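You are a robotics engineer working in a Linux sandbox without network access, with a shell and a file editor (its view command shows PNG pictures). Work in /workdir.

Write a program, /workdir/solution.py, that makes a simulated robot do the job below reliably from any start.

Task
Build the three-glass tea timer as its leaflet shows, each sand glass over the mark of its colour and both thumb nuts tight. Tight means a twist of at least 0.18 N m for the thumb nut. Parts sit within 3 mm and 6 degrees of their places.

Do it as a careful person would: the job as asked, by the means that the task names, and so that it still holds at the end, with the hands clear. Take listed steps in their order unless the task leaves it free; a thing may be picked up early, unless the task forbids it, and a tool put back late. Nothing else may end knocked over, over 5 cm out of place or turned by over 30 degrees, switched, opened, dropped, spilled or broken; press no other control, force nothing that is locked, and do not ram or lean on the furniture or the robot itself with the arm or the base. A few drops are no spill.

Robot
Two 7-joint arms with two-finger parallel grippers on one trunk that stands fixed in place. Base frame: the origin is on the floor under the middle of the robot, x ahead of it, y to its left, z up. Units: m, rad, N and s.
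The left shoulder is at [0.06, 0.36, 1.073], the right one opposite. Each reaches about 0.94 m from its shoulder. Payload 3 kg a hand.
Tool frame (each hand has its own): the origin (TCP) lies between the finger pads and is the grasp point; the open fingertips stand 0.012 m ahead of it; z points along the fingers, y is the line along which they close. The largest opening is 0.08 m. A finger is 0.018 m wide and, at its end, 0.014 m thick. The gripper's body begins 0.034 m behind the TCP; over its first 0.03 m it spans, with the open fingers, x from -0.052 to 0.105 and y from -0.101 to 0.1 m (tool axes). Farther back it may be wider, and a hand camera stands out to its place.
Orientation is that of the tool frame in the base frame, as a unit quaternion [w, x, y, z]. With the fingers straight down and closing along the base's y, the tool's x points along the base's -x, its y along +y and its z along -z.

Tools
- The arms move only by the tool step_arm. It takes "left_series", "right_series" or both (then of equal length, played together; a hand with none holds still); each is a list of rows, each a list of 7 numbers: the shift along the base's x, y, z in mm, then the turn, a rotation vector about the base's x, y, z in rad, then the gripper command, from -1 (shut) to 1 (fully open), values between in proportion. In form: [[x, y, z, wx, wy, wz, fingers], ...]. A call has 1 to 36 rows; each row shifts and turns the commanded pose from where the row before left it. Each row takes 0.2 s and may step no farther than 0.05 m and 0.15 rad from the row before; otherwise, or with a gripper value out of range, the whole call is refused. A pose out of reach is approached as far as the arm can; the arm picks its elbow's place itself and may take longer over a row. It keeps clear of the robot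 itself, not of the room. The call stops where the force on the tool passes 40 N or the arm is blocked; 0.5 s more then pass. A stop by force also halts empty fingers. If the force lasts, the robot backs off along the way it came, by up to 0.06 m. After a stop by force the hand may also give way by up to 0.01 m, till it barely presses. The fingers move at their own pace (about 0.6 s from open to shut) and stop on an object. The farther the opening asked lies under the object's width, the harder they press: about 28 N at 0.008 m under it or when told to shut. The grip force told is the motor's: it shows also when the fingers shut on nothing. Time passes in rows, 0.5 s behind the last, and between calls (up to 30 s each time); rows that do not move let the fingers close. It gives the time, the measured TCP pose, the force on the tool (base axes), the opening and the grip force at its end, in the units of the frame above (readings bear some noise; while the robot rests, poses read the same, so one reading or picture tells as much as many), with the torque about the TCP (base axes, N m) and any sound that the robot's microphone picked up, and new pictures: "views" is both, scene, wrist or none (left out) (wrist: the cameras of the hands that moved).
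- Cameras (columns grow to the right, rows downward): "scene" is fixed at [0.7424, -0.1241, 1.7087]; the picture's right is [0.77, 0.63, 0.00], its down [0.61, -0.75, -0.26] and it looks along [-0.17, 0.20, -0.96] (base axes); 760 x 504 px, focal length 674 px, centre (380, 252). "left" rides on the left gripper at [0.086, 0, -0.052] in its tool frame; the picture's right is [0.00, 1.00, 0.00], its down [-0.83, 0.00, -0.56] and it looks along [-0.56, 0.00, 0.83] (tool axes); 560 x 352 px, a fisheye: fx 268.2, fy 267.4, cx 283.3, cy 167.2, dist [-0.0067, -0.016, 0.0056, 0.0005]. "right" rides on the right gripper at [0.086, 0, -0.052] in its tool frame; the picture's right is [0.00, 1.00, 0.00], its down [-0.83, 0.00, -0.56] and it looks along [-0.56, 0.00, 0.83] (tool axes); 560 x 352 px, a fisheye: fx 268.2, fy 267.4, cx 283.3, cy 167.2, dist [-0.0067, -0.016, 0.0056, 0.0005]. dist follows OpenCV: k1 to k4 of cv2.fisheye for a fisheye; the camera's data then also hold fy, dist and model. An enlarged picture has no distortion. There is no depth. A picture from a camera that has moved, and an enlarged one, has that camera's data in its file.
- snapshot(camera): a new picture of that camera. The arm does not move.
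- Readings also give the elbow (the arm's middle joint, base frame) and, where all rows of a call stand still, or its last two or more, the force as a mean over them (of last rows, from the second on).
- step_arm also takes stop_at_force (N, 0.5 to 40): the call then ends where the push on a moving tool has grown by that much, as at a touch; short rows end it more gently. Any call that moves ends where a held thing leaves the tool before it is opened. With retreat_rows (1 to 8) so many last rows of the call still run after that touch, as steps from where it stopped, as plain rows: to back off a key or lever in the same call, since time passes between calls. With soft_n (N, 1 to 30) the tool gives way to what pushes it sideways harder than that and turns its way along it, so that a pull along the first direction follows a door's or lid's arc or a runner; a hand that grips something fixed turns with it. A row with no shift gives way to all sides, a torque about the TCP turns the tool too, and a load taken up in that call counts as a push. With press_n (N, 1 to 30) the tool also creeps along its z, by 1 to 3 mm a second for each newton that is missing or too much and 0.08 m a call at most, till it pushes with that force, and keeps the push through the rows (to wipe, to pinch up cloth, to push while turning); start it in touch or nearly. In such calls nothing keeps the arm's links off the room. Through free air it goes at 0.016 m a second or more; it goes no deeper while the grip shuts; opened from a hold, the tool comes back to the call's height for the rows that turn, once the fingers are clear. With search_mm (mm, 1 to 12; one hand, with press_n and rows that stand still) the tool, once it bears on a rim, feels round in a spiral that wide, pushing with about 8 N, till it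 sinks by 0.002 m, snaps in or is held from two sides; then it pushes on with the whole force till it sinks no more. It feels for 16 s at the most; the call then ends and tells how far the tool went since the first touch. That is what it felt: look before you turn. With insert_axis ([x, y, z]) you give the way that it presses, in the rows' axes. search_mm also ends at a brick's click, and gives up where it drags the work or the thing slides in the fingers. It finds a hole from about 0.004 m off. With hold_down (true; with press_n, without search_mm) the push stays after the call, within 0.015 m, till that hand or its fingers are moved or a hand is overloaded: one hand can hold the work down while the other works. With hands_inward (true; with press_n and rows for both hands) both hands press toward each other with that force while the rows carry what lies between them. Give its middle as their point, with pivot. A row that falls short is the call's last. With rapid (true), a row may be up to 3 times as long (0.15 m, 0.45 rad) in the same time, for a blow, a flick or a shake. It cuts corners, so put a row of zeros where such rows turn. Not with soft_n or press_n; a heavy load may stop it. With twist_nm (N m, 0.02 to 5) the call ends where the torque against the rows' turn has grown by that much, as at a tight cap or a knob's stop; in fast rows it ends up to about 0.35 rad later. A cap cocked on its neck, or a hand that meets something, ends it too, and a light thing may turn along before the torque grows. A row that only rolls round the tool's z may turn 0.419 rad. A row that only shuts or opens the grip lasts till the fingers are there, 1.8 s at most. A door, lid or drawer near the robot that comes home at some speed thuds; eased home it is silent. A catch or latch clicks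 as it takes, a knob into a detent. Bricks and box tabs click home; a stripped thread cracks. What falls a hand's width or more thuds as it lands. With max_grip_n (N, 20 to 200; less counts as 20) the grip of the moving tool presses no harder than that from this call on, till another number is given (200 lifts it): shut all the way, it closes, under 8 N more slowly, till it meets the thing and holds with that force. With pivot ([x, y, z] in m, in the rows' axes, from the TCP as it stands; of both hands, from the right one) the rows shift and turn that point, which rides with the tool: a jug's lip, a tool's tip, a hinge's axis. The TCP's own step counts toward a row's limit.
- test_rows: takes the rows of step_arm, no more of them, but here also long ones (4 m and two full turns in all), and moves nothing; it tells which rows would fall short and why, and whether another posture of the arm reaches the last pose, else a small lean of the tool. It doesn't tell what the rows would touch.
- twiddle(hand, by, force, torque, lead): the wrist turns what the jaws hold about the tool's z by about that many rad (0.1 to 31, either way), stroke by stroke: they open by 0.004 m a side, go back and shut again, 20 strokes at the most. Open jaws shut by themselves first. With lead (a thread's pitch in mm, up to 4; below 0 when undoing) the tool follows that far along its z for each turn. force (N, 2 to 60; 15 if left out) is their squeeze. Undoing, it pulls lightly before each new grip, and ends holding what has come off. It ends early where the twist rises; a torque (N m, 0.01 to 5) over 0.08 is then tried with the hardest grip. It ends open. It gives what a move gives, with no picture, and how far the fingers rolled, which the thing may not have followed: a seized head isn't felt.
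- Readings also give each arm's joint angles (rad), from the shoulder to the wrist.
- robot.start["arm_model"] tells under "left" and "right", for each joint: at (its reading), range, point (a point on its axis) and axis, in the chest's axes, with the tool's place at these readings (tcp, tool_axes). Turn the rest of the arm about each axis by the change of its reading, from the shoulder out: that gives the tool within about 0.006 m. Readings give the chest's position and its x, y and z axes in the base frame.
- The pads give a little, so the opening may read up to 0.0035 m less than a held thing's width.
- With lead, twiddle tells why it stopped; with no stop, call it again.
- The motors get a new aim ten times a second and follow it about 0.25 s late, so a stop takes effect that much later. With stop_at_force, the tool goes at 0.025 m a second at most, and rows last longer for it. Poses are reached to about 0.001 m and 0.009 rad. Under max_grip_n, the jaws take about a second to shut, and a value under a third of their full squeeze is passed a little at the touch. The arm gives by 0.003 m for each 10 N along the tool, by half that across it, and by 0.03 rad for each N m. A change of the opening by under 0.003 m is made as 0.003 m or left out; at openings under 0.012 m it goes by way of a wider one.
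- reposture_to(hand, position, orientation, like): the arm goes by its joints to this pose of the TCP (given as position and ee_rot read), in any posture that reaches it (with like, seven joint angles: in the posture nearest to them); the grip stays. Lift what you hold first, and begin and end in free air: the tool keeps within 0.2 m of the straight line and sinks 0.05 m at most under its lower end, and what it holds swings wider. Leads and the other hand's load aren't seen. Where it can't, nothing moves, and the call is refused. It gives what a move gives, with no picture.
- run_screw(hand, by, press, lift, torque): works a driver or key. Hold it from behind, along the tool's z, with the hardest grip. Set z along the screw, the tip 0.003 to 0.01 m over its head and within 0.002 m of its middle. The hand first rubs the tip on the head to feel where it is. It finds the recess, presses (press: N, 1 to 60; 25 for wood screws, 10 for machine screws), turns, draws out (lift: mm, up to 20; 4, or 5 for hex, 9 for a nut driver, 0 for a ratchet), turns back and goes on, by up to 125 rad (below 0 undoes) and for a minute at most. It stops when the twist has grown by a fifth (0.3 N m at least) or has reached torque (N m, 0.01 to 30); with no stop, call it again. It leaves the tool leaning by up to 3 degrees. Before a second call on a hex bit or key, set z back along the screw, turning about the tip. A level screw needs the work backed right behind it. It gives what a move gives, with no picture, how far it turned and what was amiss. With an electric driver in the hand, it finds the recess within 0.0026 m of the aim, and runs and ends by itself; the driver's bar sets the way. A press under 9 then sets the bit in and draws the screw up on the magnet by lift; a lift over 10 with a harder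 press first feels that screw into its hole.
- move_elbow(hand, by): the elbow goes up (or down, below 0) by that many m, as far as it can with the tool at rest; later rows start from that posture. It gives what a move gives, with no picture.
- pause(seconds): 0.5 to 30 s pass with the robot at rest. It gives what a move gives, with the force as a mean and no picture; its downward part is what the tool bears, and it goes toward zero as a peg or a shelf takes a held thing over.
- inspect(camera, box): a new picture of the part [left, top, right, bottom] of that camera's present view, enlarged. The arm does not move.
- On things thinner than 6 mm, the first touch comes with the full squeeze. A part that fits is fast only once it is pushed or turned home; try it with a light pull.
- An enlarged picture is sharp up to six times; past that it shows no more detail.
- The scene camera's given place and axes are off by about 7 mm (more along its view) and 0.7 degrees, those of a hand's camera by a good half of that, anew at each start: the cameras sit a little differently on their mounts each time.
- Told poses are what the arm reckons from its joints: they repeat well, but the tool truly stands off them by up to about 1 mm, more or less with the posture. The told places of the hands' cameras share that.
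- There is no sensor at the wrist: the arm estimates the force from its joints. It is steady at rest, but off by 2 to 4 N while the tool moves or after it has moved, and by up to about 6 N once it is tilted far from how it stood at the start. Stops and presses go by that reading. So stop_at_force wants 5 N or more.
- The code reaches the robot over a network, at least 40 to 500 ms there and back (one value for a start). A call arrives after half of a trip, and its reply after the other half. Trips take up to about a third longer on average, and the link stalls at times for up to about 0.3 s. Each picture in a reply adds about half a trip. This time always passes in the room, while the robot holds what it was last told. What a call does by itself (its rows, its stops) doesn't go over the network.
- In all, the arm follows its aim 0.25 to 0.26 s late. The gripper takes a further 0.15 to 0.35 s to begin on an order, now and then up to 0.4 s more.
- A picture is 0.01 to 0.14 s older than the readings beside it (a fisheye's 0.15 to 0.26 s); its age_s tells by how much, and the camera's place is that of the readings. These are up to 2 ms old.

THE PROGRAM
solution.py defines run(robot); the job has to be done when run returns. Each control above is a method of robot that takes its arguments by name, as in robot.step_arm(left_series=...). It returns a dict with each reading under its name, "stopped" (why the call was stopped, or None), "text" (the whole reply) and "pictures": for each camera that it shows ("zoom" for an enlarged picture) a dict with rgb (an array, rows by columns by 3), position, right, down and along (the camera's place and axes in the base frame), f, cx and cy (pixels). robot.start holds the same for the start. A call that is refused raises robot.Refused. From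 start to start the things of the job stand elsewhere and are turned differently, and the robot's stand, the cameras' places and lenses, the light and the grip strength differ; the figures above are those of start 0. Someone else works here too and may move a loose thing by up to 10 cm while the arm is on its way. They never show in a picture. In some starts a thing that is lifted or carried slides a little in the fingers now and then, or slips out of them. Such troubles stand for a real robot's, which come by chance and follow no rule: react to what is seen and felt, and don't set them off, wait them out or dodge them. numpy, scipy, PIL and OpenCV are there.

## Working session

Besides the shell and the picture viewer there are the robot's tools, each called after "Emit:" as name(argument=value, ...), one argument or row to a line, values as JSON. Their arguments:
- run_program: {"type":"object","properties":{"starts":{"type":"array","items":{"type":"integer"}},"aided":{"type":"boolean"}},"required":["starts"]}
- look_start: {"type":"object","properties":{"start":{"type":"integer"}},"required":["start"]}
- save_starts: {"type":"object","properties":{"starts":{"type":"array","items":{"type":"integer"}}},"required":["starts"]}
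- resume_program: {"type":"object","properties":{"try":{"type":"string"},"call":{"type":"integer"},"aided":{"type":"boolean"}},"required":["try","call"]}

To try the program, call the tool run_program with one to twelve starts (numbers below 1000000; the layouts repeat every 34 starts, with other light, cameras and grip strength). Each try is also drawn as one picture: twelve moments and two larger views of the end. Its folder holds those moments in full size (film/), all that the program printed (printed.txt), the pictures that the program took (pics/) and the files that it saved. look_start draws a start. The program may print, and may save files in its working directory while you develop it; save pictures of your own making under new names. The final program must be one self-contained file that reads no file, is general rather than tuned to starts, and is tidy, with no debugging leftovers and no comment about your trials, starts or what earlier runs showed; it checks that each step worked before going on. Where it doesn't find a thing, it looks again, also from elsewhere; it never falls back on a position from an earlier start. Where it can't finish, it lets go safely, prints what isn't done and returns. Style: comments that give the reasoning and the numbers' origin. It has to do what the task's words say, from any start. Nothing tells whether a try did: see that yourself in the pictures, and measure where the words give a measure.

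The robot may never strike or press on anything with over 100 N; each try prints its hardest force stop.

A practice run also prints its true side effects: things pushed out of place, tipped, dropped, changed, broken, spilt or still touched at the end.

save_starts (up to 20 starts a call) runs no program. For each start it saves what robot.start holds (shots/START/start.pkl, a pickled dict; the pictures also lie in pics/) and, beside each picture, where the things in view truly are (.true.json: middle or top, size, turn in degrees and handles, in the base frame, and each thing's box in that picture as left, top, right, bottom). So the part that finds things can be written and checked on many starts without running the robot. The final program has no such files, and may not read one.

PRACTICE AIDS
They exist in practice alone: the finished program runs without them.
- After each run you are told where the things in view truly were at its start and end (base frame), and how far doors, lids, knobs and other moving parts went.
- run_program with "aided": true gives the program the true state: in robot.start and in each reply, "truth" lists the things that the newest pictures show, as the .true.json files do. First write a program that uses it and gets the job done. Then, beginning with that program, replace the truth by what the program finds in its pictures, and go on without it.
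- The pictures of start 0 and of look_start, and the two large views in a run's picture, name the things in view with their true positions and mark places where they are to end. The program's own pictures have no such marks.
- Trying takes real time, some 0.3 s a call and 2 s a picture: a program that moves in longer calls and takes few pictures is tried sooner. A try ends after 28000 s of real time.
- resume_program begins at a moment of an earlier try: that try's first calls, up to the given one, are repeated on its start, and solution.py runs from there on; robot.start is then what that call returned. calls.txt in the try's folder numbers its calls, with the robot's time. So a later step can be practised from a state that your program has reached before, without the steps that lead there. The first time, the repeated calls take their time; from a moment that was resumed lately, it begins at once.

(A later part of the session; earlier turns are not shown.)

```bash
cd /workdir; cat dev/a_head.py dev/b_arm.py
```

```text
"""Builds the three-glass tea timer: pillars, sand glasses, top bar, thumb nuts.

Only the hand cameras are used. A survey from above finds the parts roughly; each hand
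then calibrates its camera on the timer's base. Every part is measured closely before it
is grasped, again in the fingers just before it is fitted, and once more after it is let
go. Hand poses are picked for reach and for clearance from everything that was seen.
When anything is amiss, the table is surveyed anew, and what has fallen is stood up again.

Lengths are in m, angles in degrees unless a name says otherwise.
"""
import functools
import itertools
from dataclasses import dataclass, field, replace

import cv2
import numpy as np
from scipy.spatial import ConvexHull, cKDTree
from scipy.spatial.transform import Rotation

# ---------------------------------------------------------------------------- the kit
# Sizes measured on the parts in enlarged pictures. Heights count from a part's underside.
BASE_SIZE, BAR_SIZE, WOOD_CHAMFER = (0.160, 0.054, 0.018), (0.160, 0.040, 0.010), 0.0009
ROD_X, ROD_R, ROD_TOP, THREAD_LENGTH = 0.064, 0.003, 0.126, 0.010
POCKET_X, POCKET_R, POCKET_FLOOR = 0.032, 0.014, 0.011
BAR_HOLES = [(-ROD_X, 0.0036), (-POCKET_X, 0.0065), (0.0, 0.0065), (POCKET_X, 0.0065), (ROD_X, 0.0036)]
PILLAR_R, PILLAR_H, BORE_R = 0.00745, 0.090, 0.0035
GLASS_R, GLASS_H, NUB_R = 0.012, 0.105, 0.005
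GLASS_CAPS, GLASS_SHOULDER = (0.014, 0.073), 0.096      # clear between its coloured caps; a nub stands on the shoulder
NUT_R, NUT_H, NUT_PITCH = 0.0131, 0.016, 0.001
COLLAR_R, COLLAR_H = 0.007, 0.003       # under the nut, round its blind bore
TIGHT = 0.18        # N m, as the task asks
COLOURS = ("green", "yellow", "red")
HEIGHTS = {"pillar": PILLAR_H, "glass": GLASS_H, "bar": BAR_SIZE[2], "nut": NUT_H}
BAR_TOP = BASE_SIZE[2] + PILLAR_H + BAR_SIZE[2]
# How high its holder keeps a part off the table, and the holders as blocks (x, size): a board
# with two pegs, a rack, and a plate with two ribs.
HOLDER_LIFT = {"pillar": 0.012, "glass": 0.005, "bar": 0.016, "nut": 0.0}
HOLDER_BLOCKS = {
    "pillar": [(0.0, (0.12, 0.05, 0.012)), (-0.035, (0.006, 0.006, 0.034)), (0.035, (0.006, 0.006, 0.034))],
    "glass": [(0.0, (0.18, 0.05, 0.016))],
    "bar": [(0.0, (0.11, 0.05, 0.004)), (-0.05, (0.01, 0.05, 0.016)), (0.05, (0.01, 0.05, 0.016))]}
# The leaflet's face: width, and how far back and up its top edge lies from its foot.
LEAFLET = (0.42, 0.14, 0.265)

UP = np.array([0.0, 0.0, 1.0])


class Lost(Exception):
    """Something is not where it should be, so the table has to be looked over again."""


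def up(height):
    return UP * height


def turn_z(yaw):
    c, s = np.cos(np.radians(yaw)), np.sin(np.radians(yaw))
    return np.array([[c, -s, 0.0], [s, c, 0.0], [0.0, 0.0, 1.0]])


def unit(v):
    return v / np.linalg.norm(v, axis=-1, keepdims=True)


def heading(v):
    return np.degrees(np.arctan2(v[1], v[0]))


def wrap(angle, period=360.0):
    return (angle + period / 2) % period - period / 2


def flat_distance(a, b):
    return float(np.hypot(*(np.asarray(a)[:2] - np.asarray(b)[:2])))


# ---------------------------------------------------------------------------- the arms
@dataclass(frozen=True)
class Pose:
    """A hand pose. Yaw is the way that its camera looks; tilt swings the fingers from
    straight down toward that way, about the line along which they close."""
    p: np.ndarray
    yaw: float = 0.0
    tilt: float = 0.0

    def R(self):
        c, s = np.cos(np.radians(self.tilt)), np.sin(np.radians(self.tilt))
        return turn_z(self.yaw) @ np.array([[-c, 0.0, s], [0.0, 1.0, 0.0], [-s, 0.0, -c]])

    def shifted(self, by):
        return replace(self, p=self.p + by)

    def at_height(self, z):
        return replace(self, p=np.array([self.p[0], self.p[1], z]))

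    def toward(self, other, share):
        return Pose(self.p + share * (other.p - self.p), self.yaw + share * (other.yaw - self.yaw),
                    self.tilt + share * (other.tilt - self.tilt))

    def steps_to(self, other, length, angle):
        turn = abs(other.yaw - self.yaw) + abs(other.tilt - self.tilt)
        count = int(np.ceil(max(np.linalg.norm(other.p - self.p) / length, turn / angle, 1)))
        return [self.toward(other, (i + 1) / count) for i in range(count)]


# Link lengths, from robot.start["arm_model"]: shoulder to elbow, elbow to wrist, and the
# wrist's place behind and beside the tool's axis.
UPPER_ARM, FOREARM, WRIST_BACK, WRIST_SIDE = 0.3266, 0.3928, 0.207, 0.088
FULL_STRETCH = 0.716     # 3 mm short of a straight arm
LEAST_STRETCH = 0.28     # the elbow joint's other limit
EASY_STRETCH = 0.68      # beyond this the elbow swings fast and the force reading gets poor
ELBOW_OUT = 0.06         # past the shoulder, sideways: no camera watches there, and a wall may be near
# The hand as boxes in tool axes (low corner, high corner): body, counterweight, the
# camera's slanted case in three steps, its strut. The depths come from touching the table with it.
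HAND_BOXES = np.array([
    [[-0.033, -0.103, -0.150], [0.033, 0.103, -0.034]],
    [[-0.053, -0.020, -0.090], [-0.030, 0.020, -0.048]],
    [[0.060, -0.018, -0.080], [0.074, 0.018, -0.036]],
    [[0.074, -0.018, -0.080], [0.094, 0.018, -0.048]],
    [[0.094, -0.018, -0.080], [0.106, 0.018, -0.064]],
    [[0.030, -0.012, -0.110], [0.090, 0.012, -0.050]]])
FINGERTIP, FINGER_WIDTH, FINGER_DEPTH = 0.012, 0.018, 0.017
# The shut fingertips as the camera sees them, measured in enlarged pictures: a black pad
# between grey carriers. Half widths of both, and the z of their near and far ends.
PAD_HALF, CARRIER_HALF, PAD_ENDS = 0.00835, 0.0131, (-0.0055, 0.0098)
# The camera's place and its right, down and along in tool axes, as its pictures tell them.
CAMERA_AT = np.array([0.0864, 0.0, -0.052])
CAMERA_AXES = np.array([[0.0, 1.0, 0.0], [-0.8268, 0.0, -0.5625], [-0.5625, 0.0, 0.8268]])


def finger_reach(tilt):
    """How far the fingertips' lowest corner lies under the TCP."""
    return FINGERTIP * np.cos(np.radians(tilt)) + FINGER_WIDTH / 2 * abs(np.sin(np.radians(tilt)))


def box_distance(points, low, high):
    beyond = np.maximum(np.maximum(low - points, points - high), 0)
    return np.sqrt(np.einsum("...i,...i", beyond, beyond))


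def segment_distance(points, a, b):
    share = np.clip((points - a) @ (b - a) / ((b - a) @ (b - a)), 0, 1)
    return np.linalg.norm(points - a - share[:, None] * (b - a), axis=1)


class Arm:
    """One arm: its moves, its readings, and a model of what it reaches and would touch."""

    def __init__(self, robot, name):
        self.robot, self.name = robot, name
        self.readings = dict(robot.start)
        self.shoulder = np.add(robot.start["chest position"], robot.start["arm_model"][name]["point"][0])
        self.side = 1 if name == "left" else -1
        # The last joint turns 119 degrees one way from the arm's own direction and 209 the
        # other, mirrored between the arms; 14 are kept in hand.
        self.roll_range = sorted((105.0 * self.side, -195.0 * self.side))
        self.easy_joints = self["joint angles"]
        self.fingers = 1.0
        self.strength = 0.0                 # the force with which they shut on nothing
        self.load = None                    # the part that it holds, in tool axes
        self.parked = False
        self.aim = Pose(np.zeros(3))
        self.camera_error = np.zeros(6)
        self.reading_error = np.zeros(3)    # pictures tell the hand's place with more digits
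        self.lens = robot.start["pictures"][name]
        self.table_colour = None
        self.take_measured_as_aim()

    # ------------------------------------------------------------------------ readings
    def __getitem__(self, reading):
        return self.readings[f"{self.name}_{reading}"]

    @property
    def position(self):
        return self["position"] + self.reading_error

    @property
    def orientation(self):
        return Rotation.from_quat(np.roll(self["ee_rot"], -1)).as_matrix()

    @property
    def held(self):
        return self.load.carried_by(self.position, self.orientation)

    def holds(self, width):
        """The pads give by up to 3.5 mm, and a slipping grip reads next to no force."""
        return -0.0045 < self["width"] - width < 0.003 and self["grip_force"] > 8

    def is_at(self, pose):
        """Within a few times what a plain move is told to miss by."""
        turn = Rotation.from_matrix(pose.R @ self.orientation.T).magnitude()
        return np.linalg.norm(self.position - pose.p) < 0.005 and turn < 0.04

    # ------------------------------------------------------------------------ moves
    def call(self, control, **arguments):
        try:
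            reply = getattr(self.robot, control)(**arguments)
        except self.robot.Refused as refusal:
            raise Lost(f"the robot refused to {control} ({refusal})") from refusal
        self.readings.update(reply)
        return reply

    def take_measured_as_aim(self):
        R = self.orientation
        yaw = heading([R[1, 1], -R[0, 1]])
        self.aim = Pose(self.position, self.aim.yaw + wrap(yaw - self.aim.yaw),
                        np.degrees(np.arctan2(-R[2, 0], -R[2, 2])))
        self.aim_R = R

    def rows_through(self, poses, most):
        """The rows, and the orientation that they end in. What a row may not turn is left to the next."""
        rows, p, R = [], self.aim.p, self.aim_R
        for pose in poses:
            turn = Rotation.from_matrix(pose.R @ R.T).as_rotvec()
            turn *= min(np.radians(most) / (np.linalg.norm(turn) + 1e-9), 1)
            rows.append([float(v) for v in (*(1000 * (pose.p - p)), *turn, self.fingers)])
            p, R = pose.p, Rotation.from_rotvec(turn).as_matrix() @ R
        return rows, R

    def move(self, *goals, step=0.04, turn=7.5, **options):
        """Go through the goals in straight lines. Gives why it stopped early, or None."""
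        poses, start = [], self.aim
        for goal in goals:
            poses += start.steps_to(goal, step, turn)
            start = goal
        for first in range(0, len(poses), 36):
            part = poses[first:first + 36]
            rows, R = self.rows_through(part, max(turn, 8.5))
            reply = self.call("step_arm", **{f"{self.name}_series": rows}, **options)
            if reply["stopped"]:
                self.follow_stop([self.aim, *part], touch="row's line" in reply["stopped"])
                return reply["stopped"]
            self.aim, self.aim_R = part[-1], R
            if "out of reach" in reply["text"] and not self.is_at(self.aim):
                self.take_measured_as_aim()
                return "out of reach"
        return None

    def follow_stop(self, path, touch):
        """Rows are relative, so the aim has to follow what a stop did to it: a touch leaves it
        on the row's line, any other stop puts it where the tool is."""
        near = int(np.argmin([np.linalg.norm(pose.p - self.position) for pose in path]))
        self.aim, self.aim_R = path[near], path[near].R
        if touch:
            along = unit(path[max(near, 1)].p - path[max(near, 1) - 1].p + up(1e-9))
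            self.aim = self.aim.shifted(along * (along @ (self.position - self.aim.p)))
        else:
            self.take_measured_as_aim()

    def fly(self, goal):
        """Straight up to the goal's height, then across: for goals high above everything."""
        start = self.aim.at_height(max(goal.p[2], self.aim.p[2]))
        way = [*self.aim.steps_to(start, 0.04, 7.5), *start.steps_to(goal, 0.04, 7.5)]
        return self.move(*map(self.within_reach, way), step=0.045)

    def unwind(self, pose):
        """Go to the pose by the joints and take the posture of the start again: left to itself, the elbow drifts."""
        quaternion = np.roll(Rotation.from_matrix(pose.R).as_quat(), 1)
        try:
            self.call("reposture_to", hand=self.name, position=pose.p.tolist(), orientation=quaternion.tolist(), like=self.easy_joints)
        except Lost:
            self.fly(pose)
        self.aim = pose
        self.take_measured_as_aim()

    def settle(self, pose, point=np.zeros(3)):
        """Bring a point of the tool to its place in the pose: friction in the joints leaves
        a plain move up to 1 mm off."""
        self.take_measured_as_aim()
        self.move(pose, step=0.01)
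        for _ in range(3):
            miss = pose.p + pose.R @ point - self.position - self.orientation @ point
            if not 0.0003 < np.linalg.norm(miss) < 0.003:
                break
            self.move(self.aim.shifted(miss))

    def lower(self, depth, step=0.005):
        """Go down by so much, or to a touch. Gives how much is missing. The force reading jumps
        now and then, so a touch counts only once it comes twice at the same height."""
        goal, floor, touch = self.aim.shifted(up(-depth)), self.position[2] - depth, np.inf
        while self.move(goal, step=step, stop_at_force=6):
            if touch - self.position[2] < 0.0015:
                return max(self.position[2] - floor, 0.0)
            touch = self.position[2]
            self.move(self.aim.shifted(up(0.003)))
        return 0.0

    def ask_opening(self, width):
        """The fingers go there during the next move."""
        self.fingers = float(np.clip(width / 0.04 - 1, -1, 1))

    def set_opening(self, width):
        self.ask_opening(width)
        self.call("step_arm", **{f"{self.name}_series": [[0.0] * 6 + [self.fingers]]})

    # ------------------------------------------------------------------------ the model
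    def own_yaw(self, p):
        """The yaw that looks straight out from the shoulder."""
        return heading(p - self.shoulder)

    def yaws_for(self, p, yaw, period):
        """Those of yaw + k * period that the wrist can take at p, the least roll first."""
        rolls = wrap(yaw - self.own_yaw(p), period) + period * np.arange(-360 // period, 360 // period + 1)
        return [self.own_yaw(p) + roll for roll in sorted(rolls, key=abs) if self.roll_range[0] <= roll <= self.roll_range[1]]

    def joints(self, pose):
        """Elbow and wrist for a pose, with the elbow up in the arm's upright plane."""
        axis = pose.R[:, 2]
        flange = pose.p - WRIST_BACK * axis - self.shoulder
        forearm = flange
        for _ in range(3):
            side = forearm - (forearm @ axis) * axis
            wrist = flange - WRIST_SIDE / (side @ side) ** 0.5 * side
            span = (wrist @ wrist) ** 0.5
            ahead = np.clip((span ** 2 + UPPER_ARM ** 2 - FOREARM ** 2) / (2 * span), -UPPER_ARM, UPPER_ARM)
            rise = UP - wrist[2] * wrist / span ** 2
            elbow = ahead / span * wrist + ((UPPER_ARM ** 2 - ahead ** 2) / (rise @ rise)) ** 0.5 * rise
            forearm = wrist - elbow
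        return self.shoulder + elbow, self.shoulder + wrist

    def stretch(self, pose):
        return float(np.linalg.norm(self.joints(pose)[1] - self.shoulder))

    def elbow_fits(self, pose):
        """The arm helps a roll toward the wrist's long side by swinging its elbow out, by up to 0.27 of that roll."""
        elbow, wrist = np.subtract(self.joints(pose), self.shoulder)
        swing = -self.side * 0.27 * max(self.side * (self.own_yaw(pose.p) - pose.yaw), 0)
        return self.side * Rotation.from_rotvec(np.radians(swing) * unit(wrist)).apply(elbow)[1] < ELBOW_OUT

    def wrist_fits(self, pose):
        """A tilt must not bring the hand in line with the forearm, where the wrist would whirl
        round, nor take the last joint to its end."""
        if abs(pose.tilt) < 4:
            return True
        elbow, wrist = self.joints(pose)
        axis, left = pose.R[:, 2], unit(np.cross(UP, wrist - self.shoulder))
        bend = axis @ np.cross(left, unit(wrist - elbow)) + 0.4 * abs(axis @ left)
        across, ahead, _ = (pose.p - wrist) @ pose.R[:, [1, 0, 2]] * [-1, -1, 1]
        roll = pose.yaw - self.own_yaw(pose.p)
        roll += wrap(heading([ahead, across]) - roll)
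        return bend > 0.4 and self.roll_range[0] - 5 < roll < self.roll_range[1] + 5

    def within_reach(self, pose):
        """The pose, drawn toward the shoulder, or away from it, and righted, as far as it has to be."""
        outward = unit((pose.p - self.shoulder) * [1, 1, 0])
        while not self.wrist_fits(pose):
            pose = replace(pose, tilt=0.9 * pose.tilt)
        while self.stretch(pose) > FULL_STRETCH:
            pose = pose.shifted(-0.003 * outward)
        while self.stretch(pose) < 0.5 and not self.elbow_fits(pose):
            pose = pose.shifted(0.005 * outward)
        return pose

    def clearance(self, pose, opening, balls):
        """Least gap between hand and forearm and the balls (rows of x, y, z, radius)."""
        height, away = balls[:, 2] - pose.p[2], np.hypot(*(balls[:, :2] - pose.p[:2]).T)
        in_question = height > (np.where(away < 0.17, -0.08, 0.2 * away - 0.02) if abs(pose.tilt) < 50 else -0.13)
        if not in_question.any():
            return np.inf
        elbow, wrist = self.joints(pose)
        points = balls[in_question, :3]
        local = (points - pose.p) @ pose.R
        mirrored = np.c_[local[:, 0], np.abs(local[:, 1]), local[:, 2]]
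        half = opening / 2
        behind = pose.p - pose.R[:, 2] * 0.16
        gaps = [box_distance(local[None], HAND_BOXES[:, :1], HAND_BOXES[:, 1:]).min(axis=0),
                box_distance(mirrored, [-0.009, half, -0.01], [0.009, half + 0.014, FINGERTIP]),
                box_distance(mirrored, [-0.011, half + 0.008, -0.04], [0.011, half + 0.028, -0.012]),
                segment_distance(points, behind, behind - pose.R[:, 2] * 0.1) - 0.052,
                segment_distance(points, wrist, elbow) - 0.085]
        return float((np.min(gaps, axis=0) - balls[in_question, 3]).min())

    def lowest_point(self, pose):
        """Height of the lowest corner of the hand's body, or of the wrist's underside."""
        down = pose.R[2]
        body = np.minimum(HAND_BOXES[:, 0] * down, HAND_BOXES[:, 1] * down).sum(axis=1).min()
        return pose.p[2] + min(body, -WRIST_BACK * down[2] - 0.085)
```

```bash
cd /workdir; cat dev/c_parts.py dev/d_bench.py
```

```text
# ---------------------------------------------------------------------------- the parts
def ring(radius, z, x=0.0, count=40):
    a = np.linspace(0, 2 * np.pi, count, endpoint=False)
    return np.c_[x + radius * np.cos(a), radius * np.sin(a), np.full(count, z)]


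def cylinder(radius, low, high, chamfer, x=0.0):
    return np.vstack([ring(radius - chamfer, low, x), ring(radius, low + chamfer, x),
                      ring(radius, high - chamfer, x), ring(radius - chamfer, high, x)])


def block(low, high, chamfer=0.0):
    corners = np.array(list(itertools.product(*zip(low, high))), float)
    inward = np.sign(corners.mean(axis=0) - corners) * chamfer
    return np.vstack([corners + inward * keep for keep in 1 - np.eye(3)])


def slab(size, chamfer):
    return block((-size[0] / 2, -size[1] / 2, 0), (size[0] / 2, size[1] / 2, size[2]), chamfer)


class Solid:
    """A convex piece of a part. Its outline in a picture is the hull of its corners. Its
    stuff tells which colour lies inside that outline. A flat one, such as a hole's rim, hides nothing."""

    def __init__(self, corners, stuff):
        self.corners, self.stuff = corners, stuff
        self.middle = corners.mean(axis=0)
        self.radius = np.linalg.norm(corners - self.middle, axis=1).max()
        self.size = np.sort(np.ptp(corners, axis=0))[1]
        flat = np.ptp(corners, axis=0).min() == 0
        self.planes = None if flat else np.unique(ConvexHull(corners).equations.round(7), axis=0)

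    def surface(self):
        """Points on the solid, some 6 mm apart (more on large ones), with its corners among them."""
        step = max(0.006, self.size / 30)
        points = [self.corners]
        for a, b, c in self.corners[ConvexHull(self.corners).simplices] if self.planes is not None else ():
            count = int(np.linalg.norm([b - a, c - a, c - b], axis=1).max() / step) + 2
            shares = np.array([(i, j) for i in range(count + 1) for j in range(count + 1 - i)]) / count
            points.append(a + shares @ [b - a, c - a])
        points = np.vstack(points)
        return points[np.unique((points / step).round(), axis=0, return_index=True)[1]]

    def outside(self, points):
        """About how far the points lie outside the solid (own axes), below zero inside."""
        return (points @ self.planes[:, :3].T + self.planes[:, 3]).max(axis=-1)

    def hides(self, eye, points):
        """Which of the points lie behind or inside the solid, seen from the eye (own axes)."""
        hidden = np.linalg.norm(np.cross(unit(points - eye), self.middle - eye), axis=1) < self.radius + 0.001
        if not hidden.any():
            return hidden
        normals, offsets = self.planes[:, :3], self.planes[:, 3]
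        outside = normals @ eye + offsets - 0.0005      # grown a little: edges right beside it are unsafe too
        rate = (points[hidden] - eye) @ normals.T
        share = -outside / np.where(np.abs(rate) < 1e-12, 1e-12, rate)
        enters = np.where(rate < 0, share, 0.0).max(axis=1)
        leaves = np.where(rate >= 0, share, 1.0).min(axis=1)
        hidden[hidden] = enters < np.minimum(leaves, 1.0)
        return hidden


@functools.lru_cache(maxsize=None)
def solids_of(kind, colour=""):
    if kind == "base":
        solids = [Solid(slab(BASE_SIZE, WOOD_CHAMFER), "walnut")]
        solids += [Solid(ring(POCKET_R, BASE_SIZE[2], k * POCKET_X), "hole") for k in (-1, 0, 1)]
        for x in (-ROD_X, ROD_X):
            solids += [Solid(cylinder(ROD_R, BASE_SIZE[2], ROD_TOP - THREAD_LENGTH, 0.0, x), "mirror"),
                       Solid(cylinder(ROD_R, ROD_TOP - THREAD_LENGTH, ROD_TOP, 0.0008, x), "steel")]
        return solids
    if kind == "bar":
        return [Solid(slab(BAR_SIZE, WOOD_CHAMFER), "walnut")] + [
            Solid(ring(radius, BAR_SIZE[2] - 0.001, x), "hole") for x, radius in BAR_HOLES]
    if kind == "pillar":
        return [Solid(cylinder(PILLAR_R, 0.0, PILLAR_H, 0.0006), "brass"),
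                Solid(ring(BORE_R, 0.0), "hole"), Solid(ring(BORE_R, PILLAR_H), "hole")]
    if kind == "glass":
        return [Solid(cylinder(GLASS_R, 0.0, GLASS_CAPS[0], 0.001), colour),
                Solid(cylinder(GLASS_R - 0.001, GLASS_CAPS[0], GLASS_CAPS[1], 0.0), "mirror"),
                Solid(cylinder(GLASS_R, GLASS_CAPS[1], GLASS_SHOULDER, 0.0014), colour),
                Solid(cylinder(NUB_R, GLASS_SHOULDER, GLASS_H, 0.0012), colour)]
    if kind == "nut":
        return [Solid(cylinder(NUT_R, COLLAR_H, NUT_H, 0.0006), "brass"),
                Solid(cylinder(COLLAR_R, 0.0, COLLAR_H, 0.0), "mirror"), Solid(ring(ROD_R, 0.0), "hole")]
    if kind == "leaflet":
        width, back, height = LEAFLET
        return [Solid(np.array([(x, y, z) for x in (-width / 2, width / 2) for y, z in ((0, 0), (back, height), (back, height - 0.004))]), "paper")]
    if kind.endswith("holder"):
        return [Solid(slab(size, 0.0) + [x, 0, 0], "mirror") for x, size in HOLDER_BLOCKS[kind.split()[0]]]
    if kind == "pads":
        strips = [(-PAD_HALF, PAD_HALF, "black"), (PAD_HALF, CARRIER_HALF, "grey"), (-CARRIER_HALF, -PAD_HALF, "grey")]
        return [Solid(np.array([(FINGER_WIDTH / 2, y, z) for y in (a, b) for z in PAD_ENDS]), stuff) for a, b, stuff in strips]
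    return [Solid(block((0, 0, 0), (FINGER_WIDTH, FINGER_DEPTH, 0.05)), "mirror")]


@dataclass(eq=False)
class Part:
    kind: str
    p: np.ndarray                   # the middle of its underside
    R: np.ndarray = field(default_factory=lambda: np.eye(3))
    colour: str = ""
    sure: bool = True               # or else it wants a closer look before it is grasped

    @property
    def name(self):
        return f"{self.colour} {self.kind}".strip()

    @property
    def middle(self):
        return self.point(z=HEIGHTS.get(self.kind, 0.0) / 2)

    @property
    def yaw(self):
        return heading(self.R[:, 0])

    @property
    def lean(self):
        return np.degrees(np.arccos(np.clip(self.R[2, 2], -1, 1)))

    @property
    def lies(self):
        """Whether it leans too much, either way up, for the fingers to right it as they shut."""
        return 15 < self.lean < 165

    @property
    def solids(self):
        return solids_of(self.kind, self.colour)

    def point(self, x=0.0, y=0.0, z=0.0):
        return self.p + self.R @ [x, y, z]

    def seen_from(self, p, R):
        """The part in the axes of a frame."""
        return replace(self, p=(self.p - p) @ R, R=R.T @ self.R)

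    def carried_by(self, p, R):
        """A part that is given in the axes of a frame, in the room's."""
        return replace(self, p=p + R @ self.p, R=R @ self.R)

    def turned_to(self, R):
        """The part in that orientation, about the same middle."""
        return replace(self, p=self.middle - R @ self.R.T @ (self.middle - self.p), R=R)

    def turned_over(self):
        return self.turned_to(self.R * [-1, 1, -1])

    def resting(self, floor, lean=0.0, yaw=0.0):
        """The part leaning toward that yaw, with its lowest point at the floor's height."""
        part = self.turned_to(turn_z(yaw) @ Rotation.from_euler("y", lean, degrees=True).as_matrix())
        return replace(part, p=part.p + up(floor - part.bottom))

    @property
    def bottom(self):
        return self.corners()[:, 2].min()

    def settled(self, floor):
        """The part once it has tipped onto its nearest face or side."""
        lean = 90 * round(self.lean / 90)
        return self.resting(floor, lean, heading(self.R[:, 2]) if lean == 90 else self.yaw)

    def corners(self):
        return self.p + np.vstack([solid.corners for solid in self.solids]) @ self.R.T

    def surface(self):
        return self.p + np.vstack([solid.surface for solid in self.solids]) @ self.R.T

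    def runs_into(self, other):
        """Whether its core lies in the other; a part that only rests on it does not."""
        points = (0.6 * self.surface() + 0.4 * self.middle - other.p) @ other.R
        gaps = np.min([solid.outside(points) for solid in other.solids if solid.planes is not None], axis=0)
        return np.mean(gaps < 0.001) > 0.1

    def hides(self, eye, points, but=None):
        hidden = np.zeros(len(points), bool)
        for solid in self.solids:
            if solid is not but and solid.planes is not None:
                hidden |= solid.hides((eye - self.p) @ self.R, (points - self.p) @ self.R)
        return hidden


# ---------------------------------------------------------------------------- the bench
@dataclass(frozen=True)
class Handling:
    """How one kind of part is held and fitted."""
    width: float        # between the pads
    opening: float      # 8 to 12 mm a side to spare, yet slim enough to pass its neighbours
    holds: tuple        # places for the TCP in its own axes, the best first
    tip: float          # how far the fingertips stay over its underside
    look: float         # from how far above the grasp it is measured; it is lifted as far
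    entry: float = 0.0  # how far above the base's underside it first meets its seat,
    rest: float = 0.0   # and where it ends


HANDLING = {
    # By a rod, just above a fitted pillar.
    "base": Handling(2 * ROD_R, 0.030, ((-ROD_X, 0, 0.123), (ROD_X, 0, 0.123)), 0.0, 0.05),
    # So near its top that the rod's end stays short of the gripper's body.
    "pillar": Handling(2 * PILLAR_R, 0.035, ((0, 0, 0.082), (0, 0, 0.045)), 0.0, 0.05, ROD_TOP, BASE_SIZE[2]),
    # By a cap, never by the glass.
    "glass": Handling(2 * GLASS_R, 0.040, ((0, 0, 0.090), (0, 0, 0.007)), 0.0, 0.05, BASE_SIZE[2], POCKET_FLOOR),
    # Between or beyond the ribs of its holder.
    "bar": Handling(BAR_SIZE[1], 0.058, tuple((x, 0, 0.005) for x in (0, -0.025, 0.025, -0.068, 0.068)), -0.004, 0.09,
                    ROD_TOP, BAR_TOP - BAR_SIZE[2]),
    "nut": Handling(2 * NUT_R, 0.042, ((0, 0, 0.0155),), 0.002, 0.05, ROD_TOP, BAR_TOP)}
HOVER = ROD_TOP + 0.015     # a held part's underside waits here; a slide in the fingers is less than that
CELL = 0.003
# The part of the room that the arms can get at, as a grid of x and y.
GRID = np.stack(np.meshgrid(0.2 + CELL * np.arange(300), -0.6 + CELL * np.arange(400), indexing="ij"), axis=-1)


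@dataclass(frozen=True)
class Seat:
    """A part's place in the timer: x counts along the base, from its middle."""
    kind: str
    x: float
    colour: str = ""

    @property
    def name(self):
        return f"{self.colour} {self.kind}".strip()


def lift_of(part):
    """A long part that lies is lifted so high that it could swing down in the fingers."""
    return max(HANDLING[part.kind].look, HEIGHTS[part.kind] if part.lies else 0.0)


def as_balls(points, radius=0.0):
    return np.c_[points, np.full(len(points), radius)]


@dataclass(frozen=True, eq=False)
class Bench:
    """What is known to be on the table."""
    table: float                # its height
    on_table: np.ndarray        # its cells of the grid
    base: Part
    marks: tuple = ()           # their colours along the base, once read
    filled: tuple = ()          # seats
    loose: tuple = ()
    fixtures: tuple = ()        # holders and leaflets
    clutter: np.ndarray = field(default_factory=lambda: np.zeros((0, 3)))       # points on all else
    decoys: tuple = ()          # what the survey took for parts, but a closer look did not

    def empty_seats(self):
        """In the leaflet's order."""
        glasses = [Seat("glass", k * POCKET_X, colour) for k, colour in zip((-1, 0, 1), self.marks or COLOURS)]
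        seats = [Seat("pillar", -ROD_X), Seat("pillar", ROD_X), *glasses, Seat("bar", 0.0), Seat("nut", -ROD_X), Seat("nut", ROD_X)]
        return [seat for seat in seats if seat not in self.filled]

    def next_seats(self):
        """The glasses may go in in any order, so one that has fallen on the base comes first."""
        empty = self.empty_seats()
        names = [seat.name for seat in empty if seat.kind == empty[0].kind]
        names = [part.name for part in self.loose if part.name in names and flat_distance(part.middle, self.base.p) < ROD_X] or names
        return [seat for seat in empty if seat.name == names[0]]

    def on(self, seat, height=None):
        """The part as it sits in the seat, or at that height over it."""
        height = HANDLING[seat.kind].rest if height is None else height
        return Part(seat.kind, self.base.point(seat.x, 0, height), self.base.R, seat.colour)

    def emptied(self, seat):
        return replace(self, filled=tuple(other for other in self.filled if other != seat))

    def timer(self):
        return [self.base] + [self.on(seat) for seat in self.filled] if self.base else []

    @property
    def things(self):
        return [*self.timer, *self.loose, *self.fixtures]

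    def without(self, part):
        if part.kind == "base":
            return replace(self, base=None)
        return replace(self, loose=tuple(other for other in self.loose if other is not part))

    def plus(self, part, seat=None):
        if part.kind == "base":
            return replace(self, base=part)
        return replace(self, filled=(*self.filled, seat)) if seat else replace(self, loose=(*self.loose, part))

    def balls(self):
        """All that a hand could touch, grown by how far off the survey may have it."""
        return np.vstack([as_balls(self.clutter, 0.01), *(as_balls(part.surface(), 0.002) for part in (*self.timer, *self.loose)),
                          *(as_balls(part.surface(), 0.005 * (part.kind == "leaflet")) for part in self.fixtures)])

    def room(self):
        """For each cell of the grid, how far off the nearest thing or the table's rim is."""
        free = self.on_table.copy()
        cells = np.clip(((self.balls[:, :2] - GRID[0, 0]) / CELL).round().astype(int), 0, np.subtract(free.shape, 1))
        free[cells[:, 0], cells[:, 1]] = 0
        return CELL * cv2.distanceTransform(free, cv2.DIST_L2, 5)

    def room_at(self, points):
        return sample(self.room, (points[..., 1::-1] - GRID[0, 0, ::-1]) / CELL)
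```

```bash
cd /workdir; cat dev/e_see.py
```

```text
# ---------------------------------------------------------------------------- pictures
def ramp(value, low, high):
    return np.clip((value - low) / (high - low), 0, 1)


class View:
    """A hand camera's picture. Projections take in the hand's present calibration."""

    def __init__(self, arm, picture):
        self.arm, self.picture = arm, picture
        self.rgb = picture["rgb"].astype(np.float32)
        self.told_eye = np.array(picture["position"], float)
        axes = np.array([picture["right"], picture["down"], picture["along"]], float)
        self.told_axes = Rotation.from_matrix(axes).as_matrix()
        # The tool's pose follows from the camera's, which is told with more digits.
        self.tool_R = self.told_axes.T @ CAMERA_AXES
        self.tool_p = self.told_eye - self.tool_R @ CAMERA_AT
        self.opening = arm["width"]
        self.maps = {}

    @property
    def eye(self):
        return self.told_eye + self.arm.camera_error[:3] @ self.told_axes

    @property
    def axes(self):
        return Rotation.from_rotvec(self.arm.camera_error[3:]).as_matrix().T @ self.told_axes

    def pixels(self, points):
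        return lens_pixels(self.picture, (points - self.eye) @ self.axes.T)

    def shows(self, pixels, border=2):
        rows, columns = self.rgb.shape[:2]
        u, v = pixels[..., 0], pixels[..., 1]
        return (u > border) & (u < columns - 1 - border) & (v > border) & (v < rows - 1 - border)

    def fingers(self):
        """Both fingers as things that hide others."""
        half = self.opening / 2
        return [Part("finger", self.tool_p + self.tool_R @ [-FINGER_WIDTH / 2, y, FINGERTIP - 0.05], self.tool_R)
                for y in (half, -half - FINGER_DEPTH)]

    def pads(self):
        return Part("pads", self.tool_p, self.tool_R)

    def at(self, points, stuff):
        """The likeness at the points, and which are in sight: inside the lens's circle (58
        degrees) and ahead of the hand, which fills the picture beyond the fingertips."""
        rays = (points - self.eye) @ self.axes.T
        pixels = lens_pixels(self.picture, rays)
        seen = self.shows(pixels) & (rays[..., 2] > 0.53 * np.linalg.norm(rays, axis=-1)) & (rays[..., 1] < 0.26 * rays[..., 2])
        return sample(self.likeness(stuff), pixels), seen

    def likeness(self, stuff):
        """How much each pixel looks like the stuff, 0 to 1. Colours are taken as log ratios
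        to the table's, which takes out the light and the camera's colour cast."""
        if stuff not in self.maps:
            log = np.log((cv2.GaussianBlur(self.rgb, (0, 0), 0.8) + 6) / (self.arm.table_colour + 6))
            self.maps[stuff] = LIKENESS[stuff](
                bright=log[..., :2].mean(axis=2), blue=log[..., 2] - log[..., :2].mean(axis=2),
                green=log[..., 1] - log[..., 0]).astype(np.float32)
        return self.maps[stuff]


def look(arm, points=None, margin=0.012):
    """A new picture from the resting hand: all of it, or enlarged about the points."""
    arm.call("pause", seconds=0.5)      # the arm lags its aim by 0.25 s, and the picture by as much again
    if points is None:
        view = View(arm, arm.call("snapshot", camera=arm.name)["pictures"][arm.name])
    else:
        rays = ((points - arm.position) @ arm.orientation - CAMERA_AT) @ CAMERA_AXES.T - arm.camera_error[:3]
        pixels = lens_pixels(arm.lens, rays)
        border = (arm.lens["f"] * margin / np.linalg.norm(rays, axis=1))[:, None]
        size = np.array(arm.lens["rgb"].shape[1::-1])
        low, high = np.clip([(pixels - border).min(axis=0), (pixels + border).max(axis=0)], 0, size)
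        half = np.maximum((high - low) / 2, 47)      # the picture is sharp up to six times
        middle = np.clip((low + high) / 2, half, size - half)
        box = [int(v) for v in (*(middle - half), *(middle + half))]
        view = View(arm, arm.call("inspect", camera=arm.name, box=box)["pictures"]["zoom"])
    arm.reading_error += view.tool_p - arm.position
    return view


LIKENESS = {
    "table": lambda bright, blue, green: ramp(-np.hypot(blue, 2 * green), -0.3, -0.15) * ramp(bright, -0.9, -0.5),
    "walnut": lambda bright, blue, green: (ramp(0.4 * blue - green - 0.15 * bright, 0.04, 0.3)
                                           * ramp(-np.abs(blue + 0.05), -0.42, -0.25) * ramp(green, -0.5, -0.35)),
    "paper": lambda bright, blue, green: ramp(bright, -0.45, -0.15) * ramp(blue, 0.14, 0.26),
    "brass": lambda bright, blue, green: ramp(-blue, 0.08, 0.55) * ramp(-np.abs(green), -0.5, -0.3),
    "yellow": lambda bright, blue, green: ramp(-blue, 0.15, 0.8) * ramp(-np.abs(green + 0.05), -0.3, -0.15),
    "red": lambda bright, blue, green: ramp(-green, 0.27, 0.65),
    "green": lambda bright, blue, green: ramp(green, 0.25, 0.6),
    "steel": lambda bright, blue, green: ramp(blue, 0.05, 0.5),
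    "black": lambda bright, blue, green: ramp(-bright, -0.2, 1.0) * ramp(blue, 0.03, 0.18),
    "grey": lambda bright, blue, green: ramp(bright, -0.9, -0.2) * ramp(blue, 0.03, 0.18),
    "hole": lambda bright, blue, green: ramp(-bright, 0.0, 2.5),
}


def lens_pixels(lens, rays):
    """Pixels of rays given in camera axes, for a pinhole or an OpenCV fisheye."""
    across = np.maximum(np.hypot(rays[..., 0], rays[..., 1]), 1e-9)
    if lens.get("model") == "fisheye":
        angle = np.arctan2(across, rays[..., 2])
        radius = angle * np.polyval([*lens["dist"][::-1], 1.0], np.minimum(angle, 1.3) ** 2)
    else:
        radius = across / np.maximum(rays[..., 2], 1e-6)
    focal = np.array([lens["f"], lens.get("fy", lens["f"])])
    # The told centre counts from the picture's corner, array indices from a pixel's middle.
    return rays[..., :2] * (radius / across)[..., None] * focal + [lens["cx"] - 0.5, lens["cy"] - 0.5]


def sample(image, pixels):
    flat = np.clip(pixels, -5, 5000).reshape(-1, 2).astype(np.float32)
    padded = np.resize(flat, (-(-len(flat) // 1024), 1024, 2))      # remap takes only so long a side
    values = cv2.remap(image, padded, None, cv2.INTER_LINEAR, borderMode=cv2.BORDER_REPLICATE)
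    return values.reshape(-1, *image.shape[2:])[:len(flat)].reshape(pixels.shape[:-1] + image.shape[2:])


# ---------------------------------------------------------------------------- edge fitting
@dataclass
class Outline:
    """Points along the edges that one solid should show in one view."""
    view: View
    solid: Solid
    points: np.ndarray
    normals: np.ndarray     # outward, in the picture


OUTLINE_STEP = 4.0      # pixels between outline points


def outlines(view, part, others=()):
    eye, axes, found = view.eye, view.axes, []
    for solid in part.solids:
        corners = part.p + solid.corners @ part.R.T
        rays = (corners - eye) @ axes.T
        # A hole shows only from the side that it opens to, and its rim is tested just off the face.
        opens = (solid.stuff == "hole") * np.sign(solid.middle[2] - part.solids[0].middle[2]) * part.R[:, 2]
        if solid.stuff == "mirror" or rays[:, 2].min() < 0.005 or (opens.any() and opens @ unit(eye - corners[0]) < 0.25):
            continue
        flat = rays[:, :2] / rays[:, 2:]
        order = cv2.convexHull(flat.astype(np.float32), returnPoints=False)[:, 0]
        order = np.r_[order, order[0]]
        run = np.r_[0, np.cumsum(np.linalg.norm(np.diff(flat[order], axis=0), axis=1))]
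        at = np.arange(0, run[-1], OUTLINE_STEP / view.picture["f"])
        side = np.searchsorted(run, at, side="right") - 1
        a, b = corners[order[side]], corners[order[side + 1]]
        points = a + (b - a) * ((at - run[side]) / (run[side + 1] - run[side]))[:, None]
        pixels = view.pixels(points)
        along = unit(view.pixels(points + 1e-4 * unit(b - a)) - pixels)
        keep = view.shows(pixels, 5) & ~part.hides(eye, points + 0.002 * opens, but=solid)
        for other in [*others, *view.fingers()] if part.kind != "pads" else ():
            keep &= ~other.hides(eye, points)
        if keep.any():
            found.append(Outline(view, solid, points[keep], along[keep, ::-1] * [1, -1]))
    return found


def pixel_gradient(view, points, normals):
    """How far an edge moves along its normal, in pixels, for a shift of its point."""
    pixels = view.pixels(points)
    return np.stack([((view.pixels(points + 1e-4 * axis) - pixels) * normals).sum(axis=1) / 1e-4
                     for axis in np.eye(3)], axis=1)


def find_edges(outline, reach):
    """For each outline point: how far out along the normal the picture's edge lies, in
    pixels, and how sure that is (0 to 1)."""
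    view, normals = outline.view, outline.normals
    offsets = np.arange(-int(reach) - 3, int(reach) + 4)
    line = view.pixels(outline.points)[:, None] + offsets[:, None] * normals[:, None]
    band = line[None] + np.array([-1.5, 0, 1.5])[:, None, None, None] * (normals[:, None, ::-1] * [1, -1])
    colour = sample(view.rgb, band).mean(axis=0)
    like = sample(view.likeness(outline.solid.stuff), band).mean(axis=0)
    step = np.linalg.norm(colour[:, 2:] - colour[:, :-2], axis=2) / (colour.mean(axis=(1, 2)) + 20)[:, None]
    # An edge of the part has its stuff on the inner side only.
    fall = like[:, :-6] - like[:, 6:]
    peaks = (step[:, 2:-2] >= step[:, 1:-3]) & (step[:, 2:-2] > step[:, 3:-1])
    merit = peaks * ramp(fall, 0.02, 0.3) * ramp(step[:, 2:-2], 0.02, 0.3)
    best = np.argmax(merit * np.exp(-0.5 * (offsets[3:-3] / (0.8 * reach)) ** 2), axis=1)
    rows = np.arange(len(best))
    before, at, after = (step[rows, best + 1 + k] for k in range(3))
    between = np.clip(0.5 * (before - after) / np.minimum(before - 2 * at + after, -1e-6), -0.5, 0.5)
    return offsets[3:-3][best] + between, merit[rows, best]


@dataclass
class Edges:
    """Found edges as linear equations: direction . shift of the point = offset."""
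    points: np.ndarray
    directions: np.ndarray
    offsets: np.ndarray
    weights: np.ndarray
    lengths: np.ndarray     # how much outline each point stands for
    sharp: np.ndarray       # whether a clear edge lies right on it

    @classmethod
    def of(cls, outline, reach):
        gradient = pixel_gradient(outline.view, outline.points, outline.normals)
        scale = np.linalg.norm(gradient, axis=1)
        offsets, merit = find_edges(outline, max(reach * np.median(scale), 2.0))
        lengths = OUTLINE_STEP / scale
        # An edge is good to 0.2 mm or 0.4 px, and errors hang together over some 5 mm.
        weights = merit * np.minimum(lengths / 0.005, 1) / (0.0002 ** 2 + (0.4 / scale) ** 2)
        sharp = (merit > 0.08) & (np.abs(offsets) < np.hypot(0.0007 * scale, 0.8))
        return cls(outline.points, gradient / scale[:, None], offsets / scale, weights, lengths, sharp)

    def rates(self, pivot, frame):
        """How the offsets answer to shifts along and turns about the frame's axes."""
        return np.c_[self.directions @ frame, np.cross(self.points - pivot, self.directions) @ frame]


def robust_step(rates, edges, so_far, spread, reach):
    """Least squares step with a prior about the start; edges that don't agree lose their say."""
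    rates = np.vstack(rates) * spread
    offsets, weights = (np.concatenate([getattr(e, name) for e in edges]) for name in ("offsets", "weights"))
    step = np.zeros(len(spread))
    for scale in reach * np.array([1.0, 0.5, 0.3, 0.3]):
        w = weights / (1 + ((offsets - rates @ step) / scale) ** 2) ** 2
        step = np.linalg.solve(rates.T @ (rates * w[:, None]) + np.eye(len(spread)),
                               rates.T @ (w * offsets) - so_far / np.maximum(spread, 1e-9))
    return step * spread


def moved(parts, change, pivot, frame):
    """The parts after a shift and a turn about the pivot, both given in the frame's axes."""
    turn = Rotation.from_rotvec(frame @ change[3:]).as_matrix()
    return [replace(part, p=pivot + turn @ (part.p - pivot) + frame @ change[:3], R=turn @ part.R) for part in parts]


def all_outlines(views, parts, others):
    return [outline for view in views for part in parts
            for outline in outlines(view, part, [*others, *(q for q in parts if q is not part)])]


def search(views, parts, spread, others, pivot, frame):
    """Of many changes drawn from the spread, the one that has the most of each stuff just inside
    its outline and the least just outside. Each round draws closer about the best so far."""
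    best, draws = np.zeros(6), np.random.default_rng(0).standard_normal((5, 400, 6))
    draws[:, 0] = 0
    for narrowing, draw in zip((1.0, 0.8, 0.45, 0.25, 0.12), draws):
        changes = draw * spread * narrowing
        turns = Rotation.from_rotvec(changes[:, 3:] @ frame.T).as_matrix()
        centre, tolerance = pivot + frame @ best[:3], max(0.6 * narrowing * spread[:3].max(), 0.0007)
        score, count = np.zeros(len(changes)), 1
        for outline in all_outlines(views, moved(parts, best, pivot, frame), others):
            points, normals, view = outline.points[::3], outline.normals[::3], outline.view
            pixels = view.pixels(centre + (points - centre) @ turns.transpose(0, 2, 1) + (changes[:, :3] @ frame.T)[:, None])
            gap = max(min(tolerance, outline.solid.size / 4) * view.picture["f"] / np.linalg.norm(points[0] - view.eye), 1.5)
            like = view.likeness(outline.solid.stuff)
            across = normals * gap * np.resize([1.0, 0.3, 0.6], (len(points), 1))       # mixed, so the score has a peak
            score += np.maximum(sample(like, pixels - across) - sample(like, pixels + across), 0).sum(axis=1)
            count += len(points)
        unlikely = (((best + changes) / np.maximum(spread, 1e-9)) ** 2).sum(axis=1)
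        best = best + changes[np.argmax(score / count - 0.004 * unlikely)]
    return best


def sharpness(edges):
    """The share of the expected outline that the pictures bear out."""
    return sum(e.lengths @ e.sharp for e in edges) / (sum(e.lengths.sum() for e in edges) + 0.004)


def fit(views, parts, spread, others=(), pivot=None, frame=np.eye(3)):
    """Move the parts as one body till their outlines lie on the pictures' edges. The spread
    (mm, then degrees, in the frame's axes) says how far off they may be. Gives the moved
    parts and the share of their outline that was found."""
    spread = np.r_[np.multiply(spread[:3], 0.001), np.radians(spread[3:])]
    pivot = parts[0].middle if pivot is None else pivot
    change, edges = search(views, parts, spread, others, pivot, frame), []
    for reach in (0.003, 0.0015, 0.001, 0.001):
        edges = [Edges.of(outline, reach) for outline in all_outlines(views, moved(parts, change, pivot, frame), others)]
        if edges:
            rates = [e.rates(pivot + frame @ change[:3], frame) for e in edges]
            change = change + robust_step(rates, edges, change, spread, reach)
    return moved(parts, change, pivot, frame), sharpness(edges)


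def evidence(views, part, others):
    """The length of outline that the pictures bear out, less the length that they don't. Unlike
    the share, it favours the guess that explains more."""
    edges = [Edges.of(outline, 0.001) for outline in all_outlines(views, [part], others)]
    return sum(e.lengths @ (2 * e.sharp - 1) for e in edges)


def calibrate(arm, views, base):
    """Find how the camera truly sits on the hand, from pictures of the shut pads and of the base
    from several sides. Gives the base and the share of the outlines that was found."""
    arm.camera_error = np.zeros(6)
    first = views[0]
    [pads], _ = fit([first], [first.pads()], (5, 5, 5, 0, 0, 0))
    arm.camera_error[:3] = first.told_axes @ (first.tool_p - pads.p)
    [base], _ = fit(views, [base], (8, 8, 8, 0, 0, 4))
    # The base's place and yaw, then the mount: told to be off by about 4 mm and 0.4 degrees.
    spread = np.r_[0.01, 0.01, 0.01, 0, 0, 0.1, [0.005] * 3, [0.008] * 3]
    edges = []
    for reach in (0.004, 0.003, 0.002, 0.001, 0.001):
        edges, rates = [], []
        for view in views:
            for part, moves in ((base, 1), (view.pads(), 0)):
                for outline in outlines(view, part):
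                    edges.append(Edges.of(outline, reach))
                    rates.append(np.c_[moves * edges[-1].rates(base.p, np.eye(3)),
                                       -edges[-1].rates(view.eye, view.told_axes.T)])
        step = robust_step(rates, edges, np.r_[np.zeros(6), arm.camera_error], spread, reach)
        [base] = moved([base], step[:6], base.p, np.eye(3))
        arm.camera_error = arm.camera_error + step[6:]
    return base, sharpness(edges)
```

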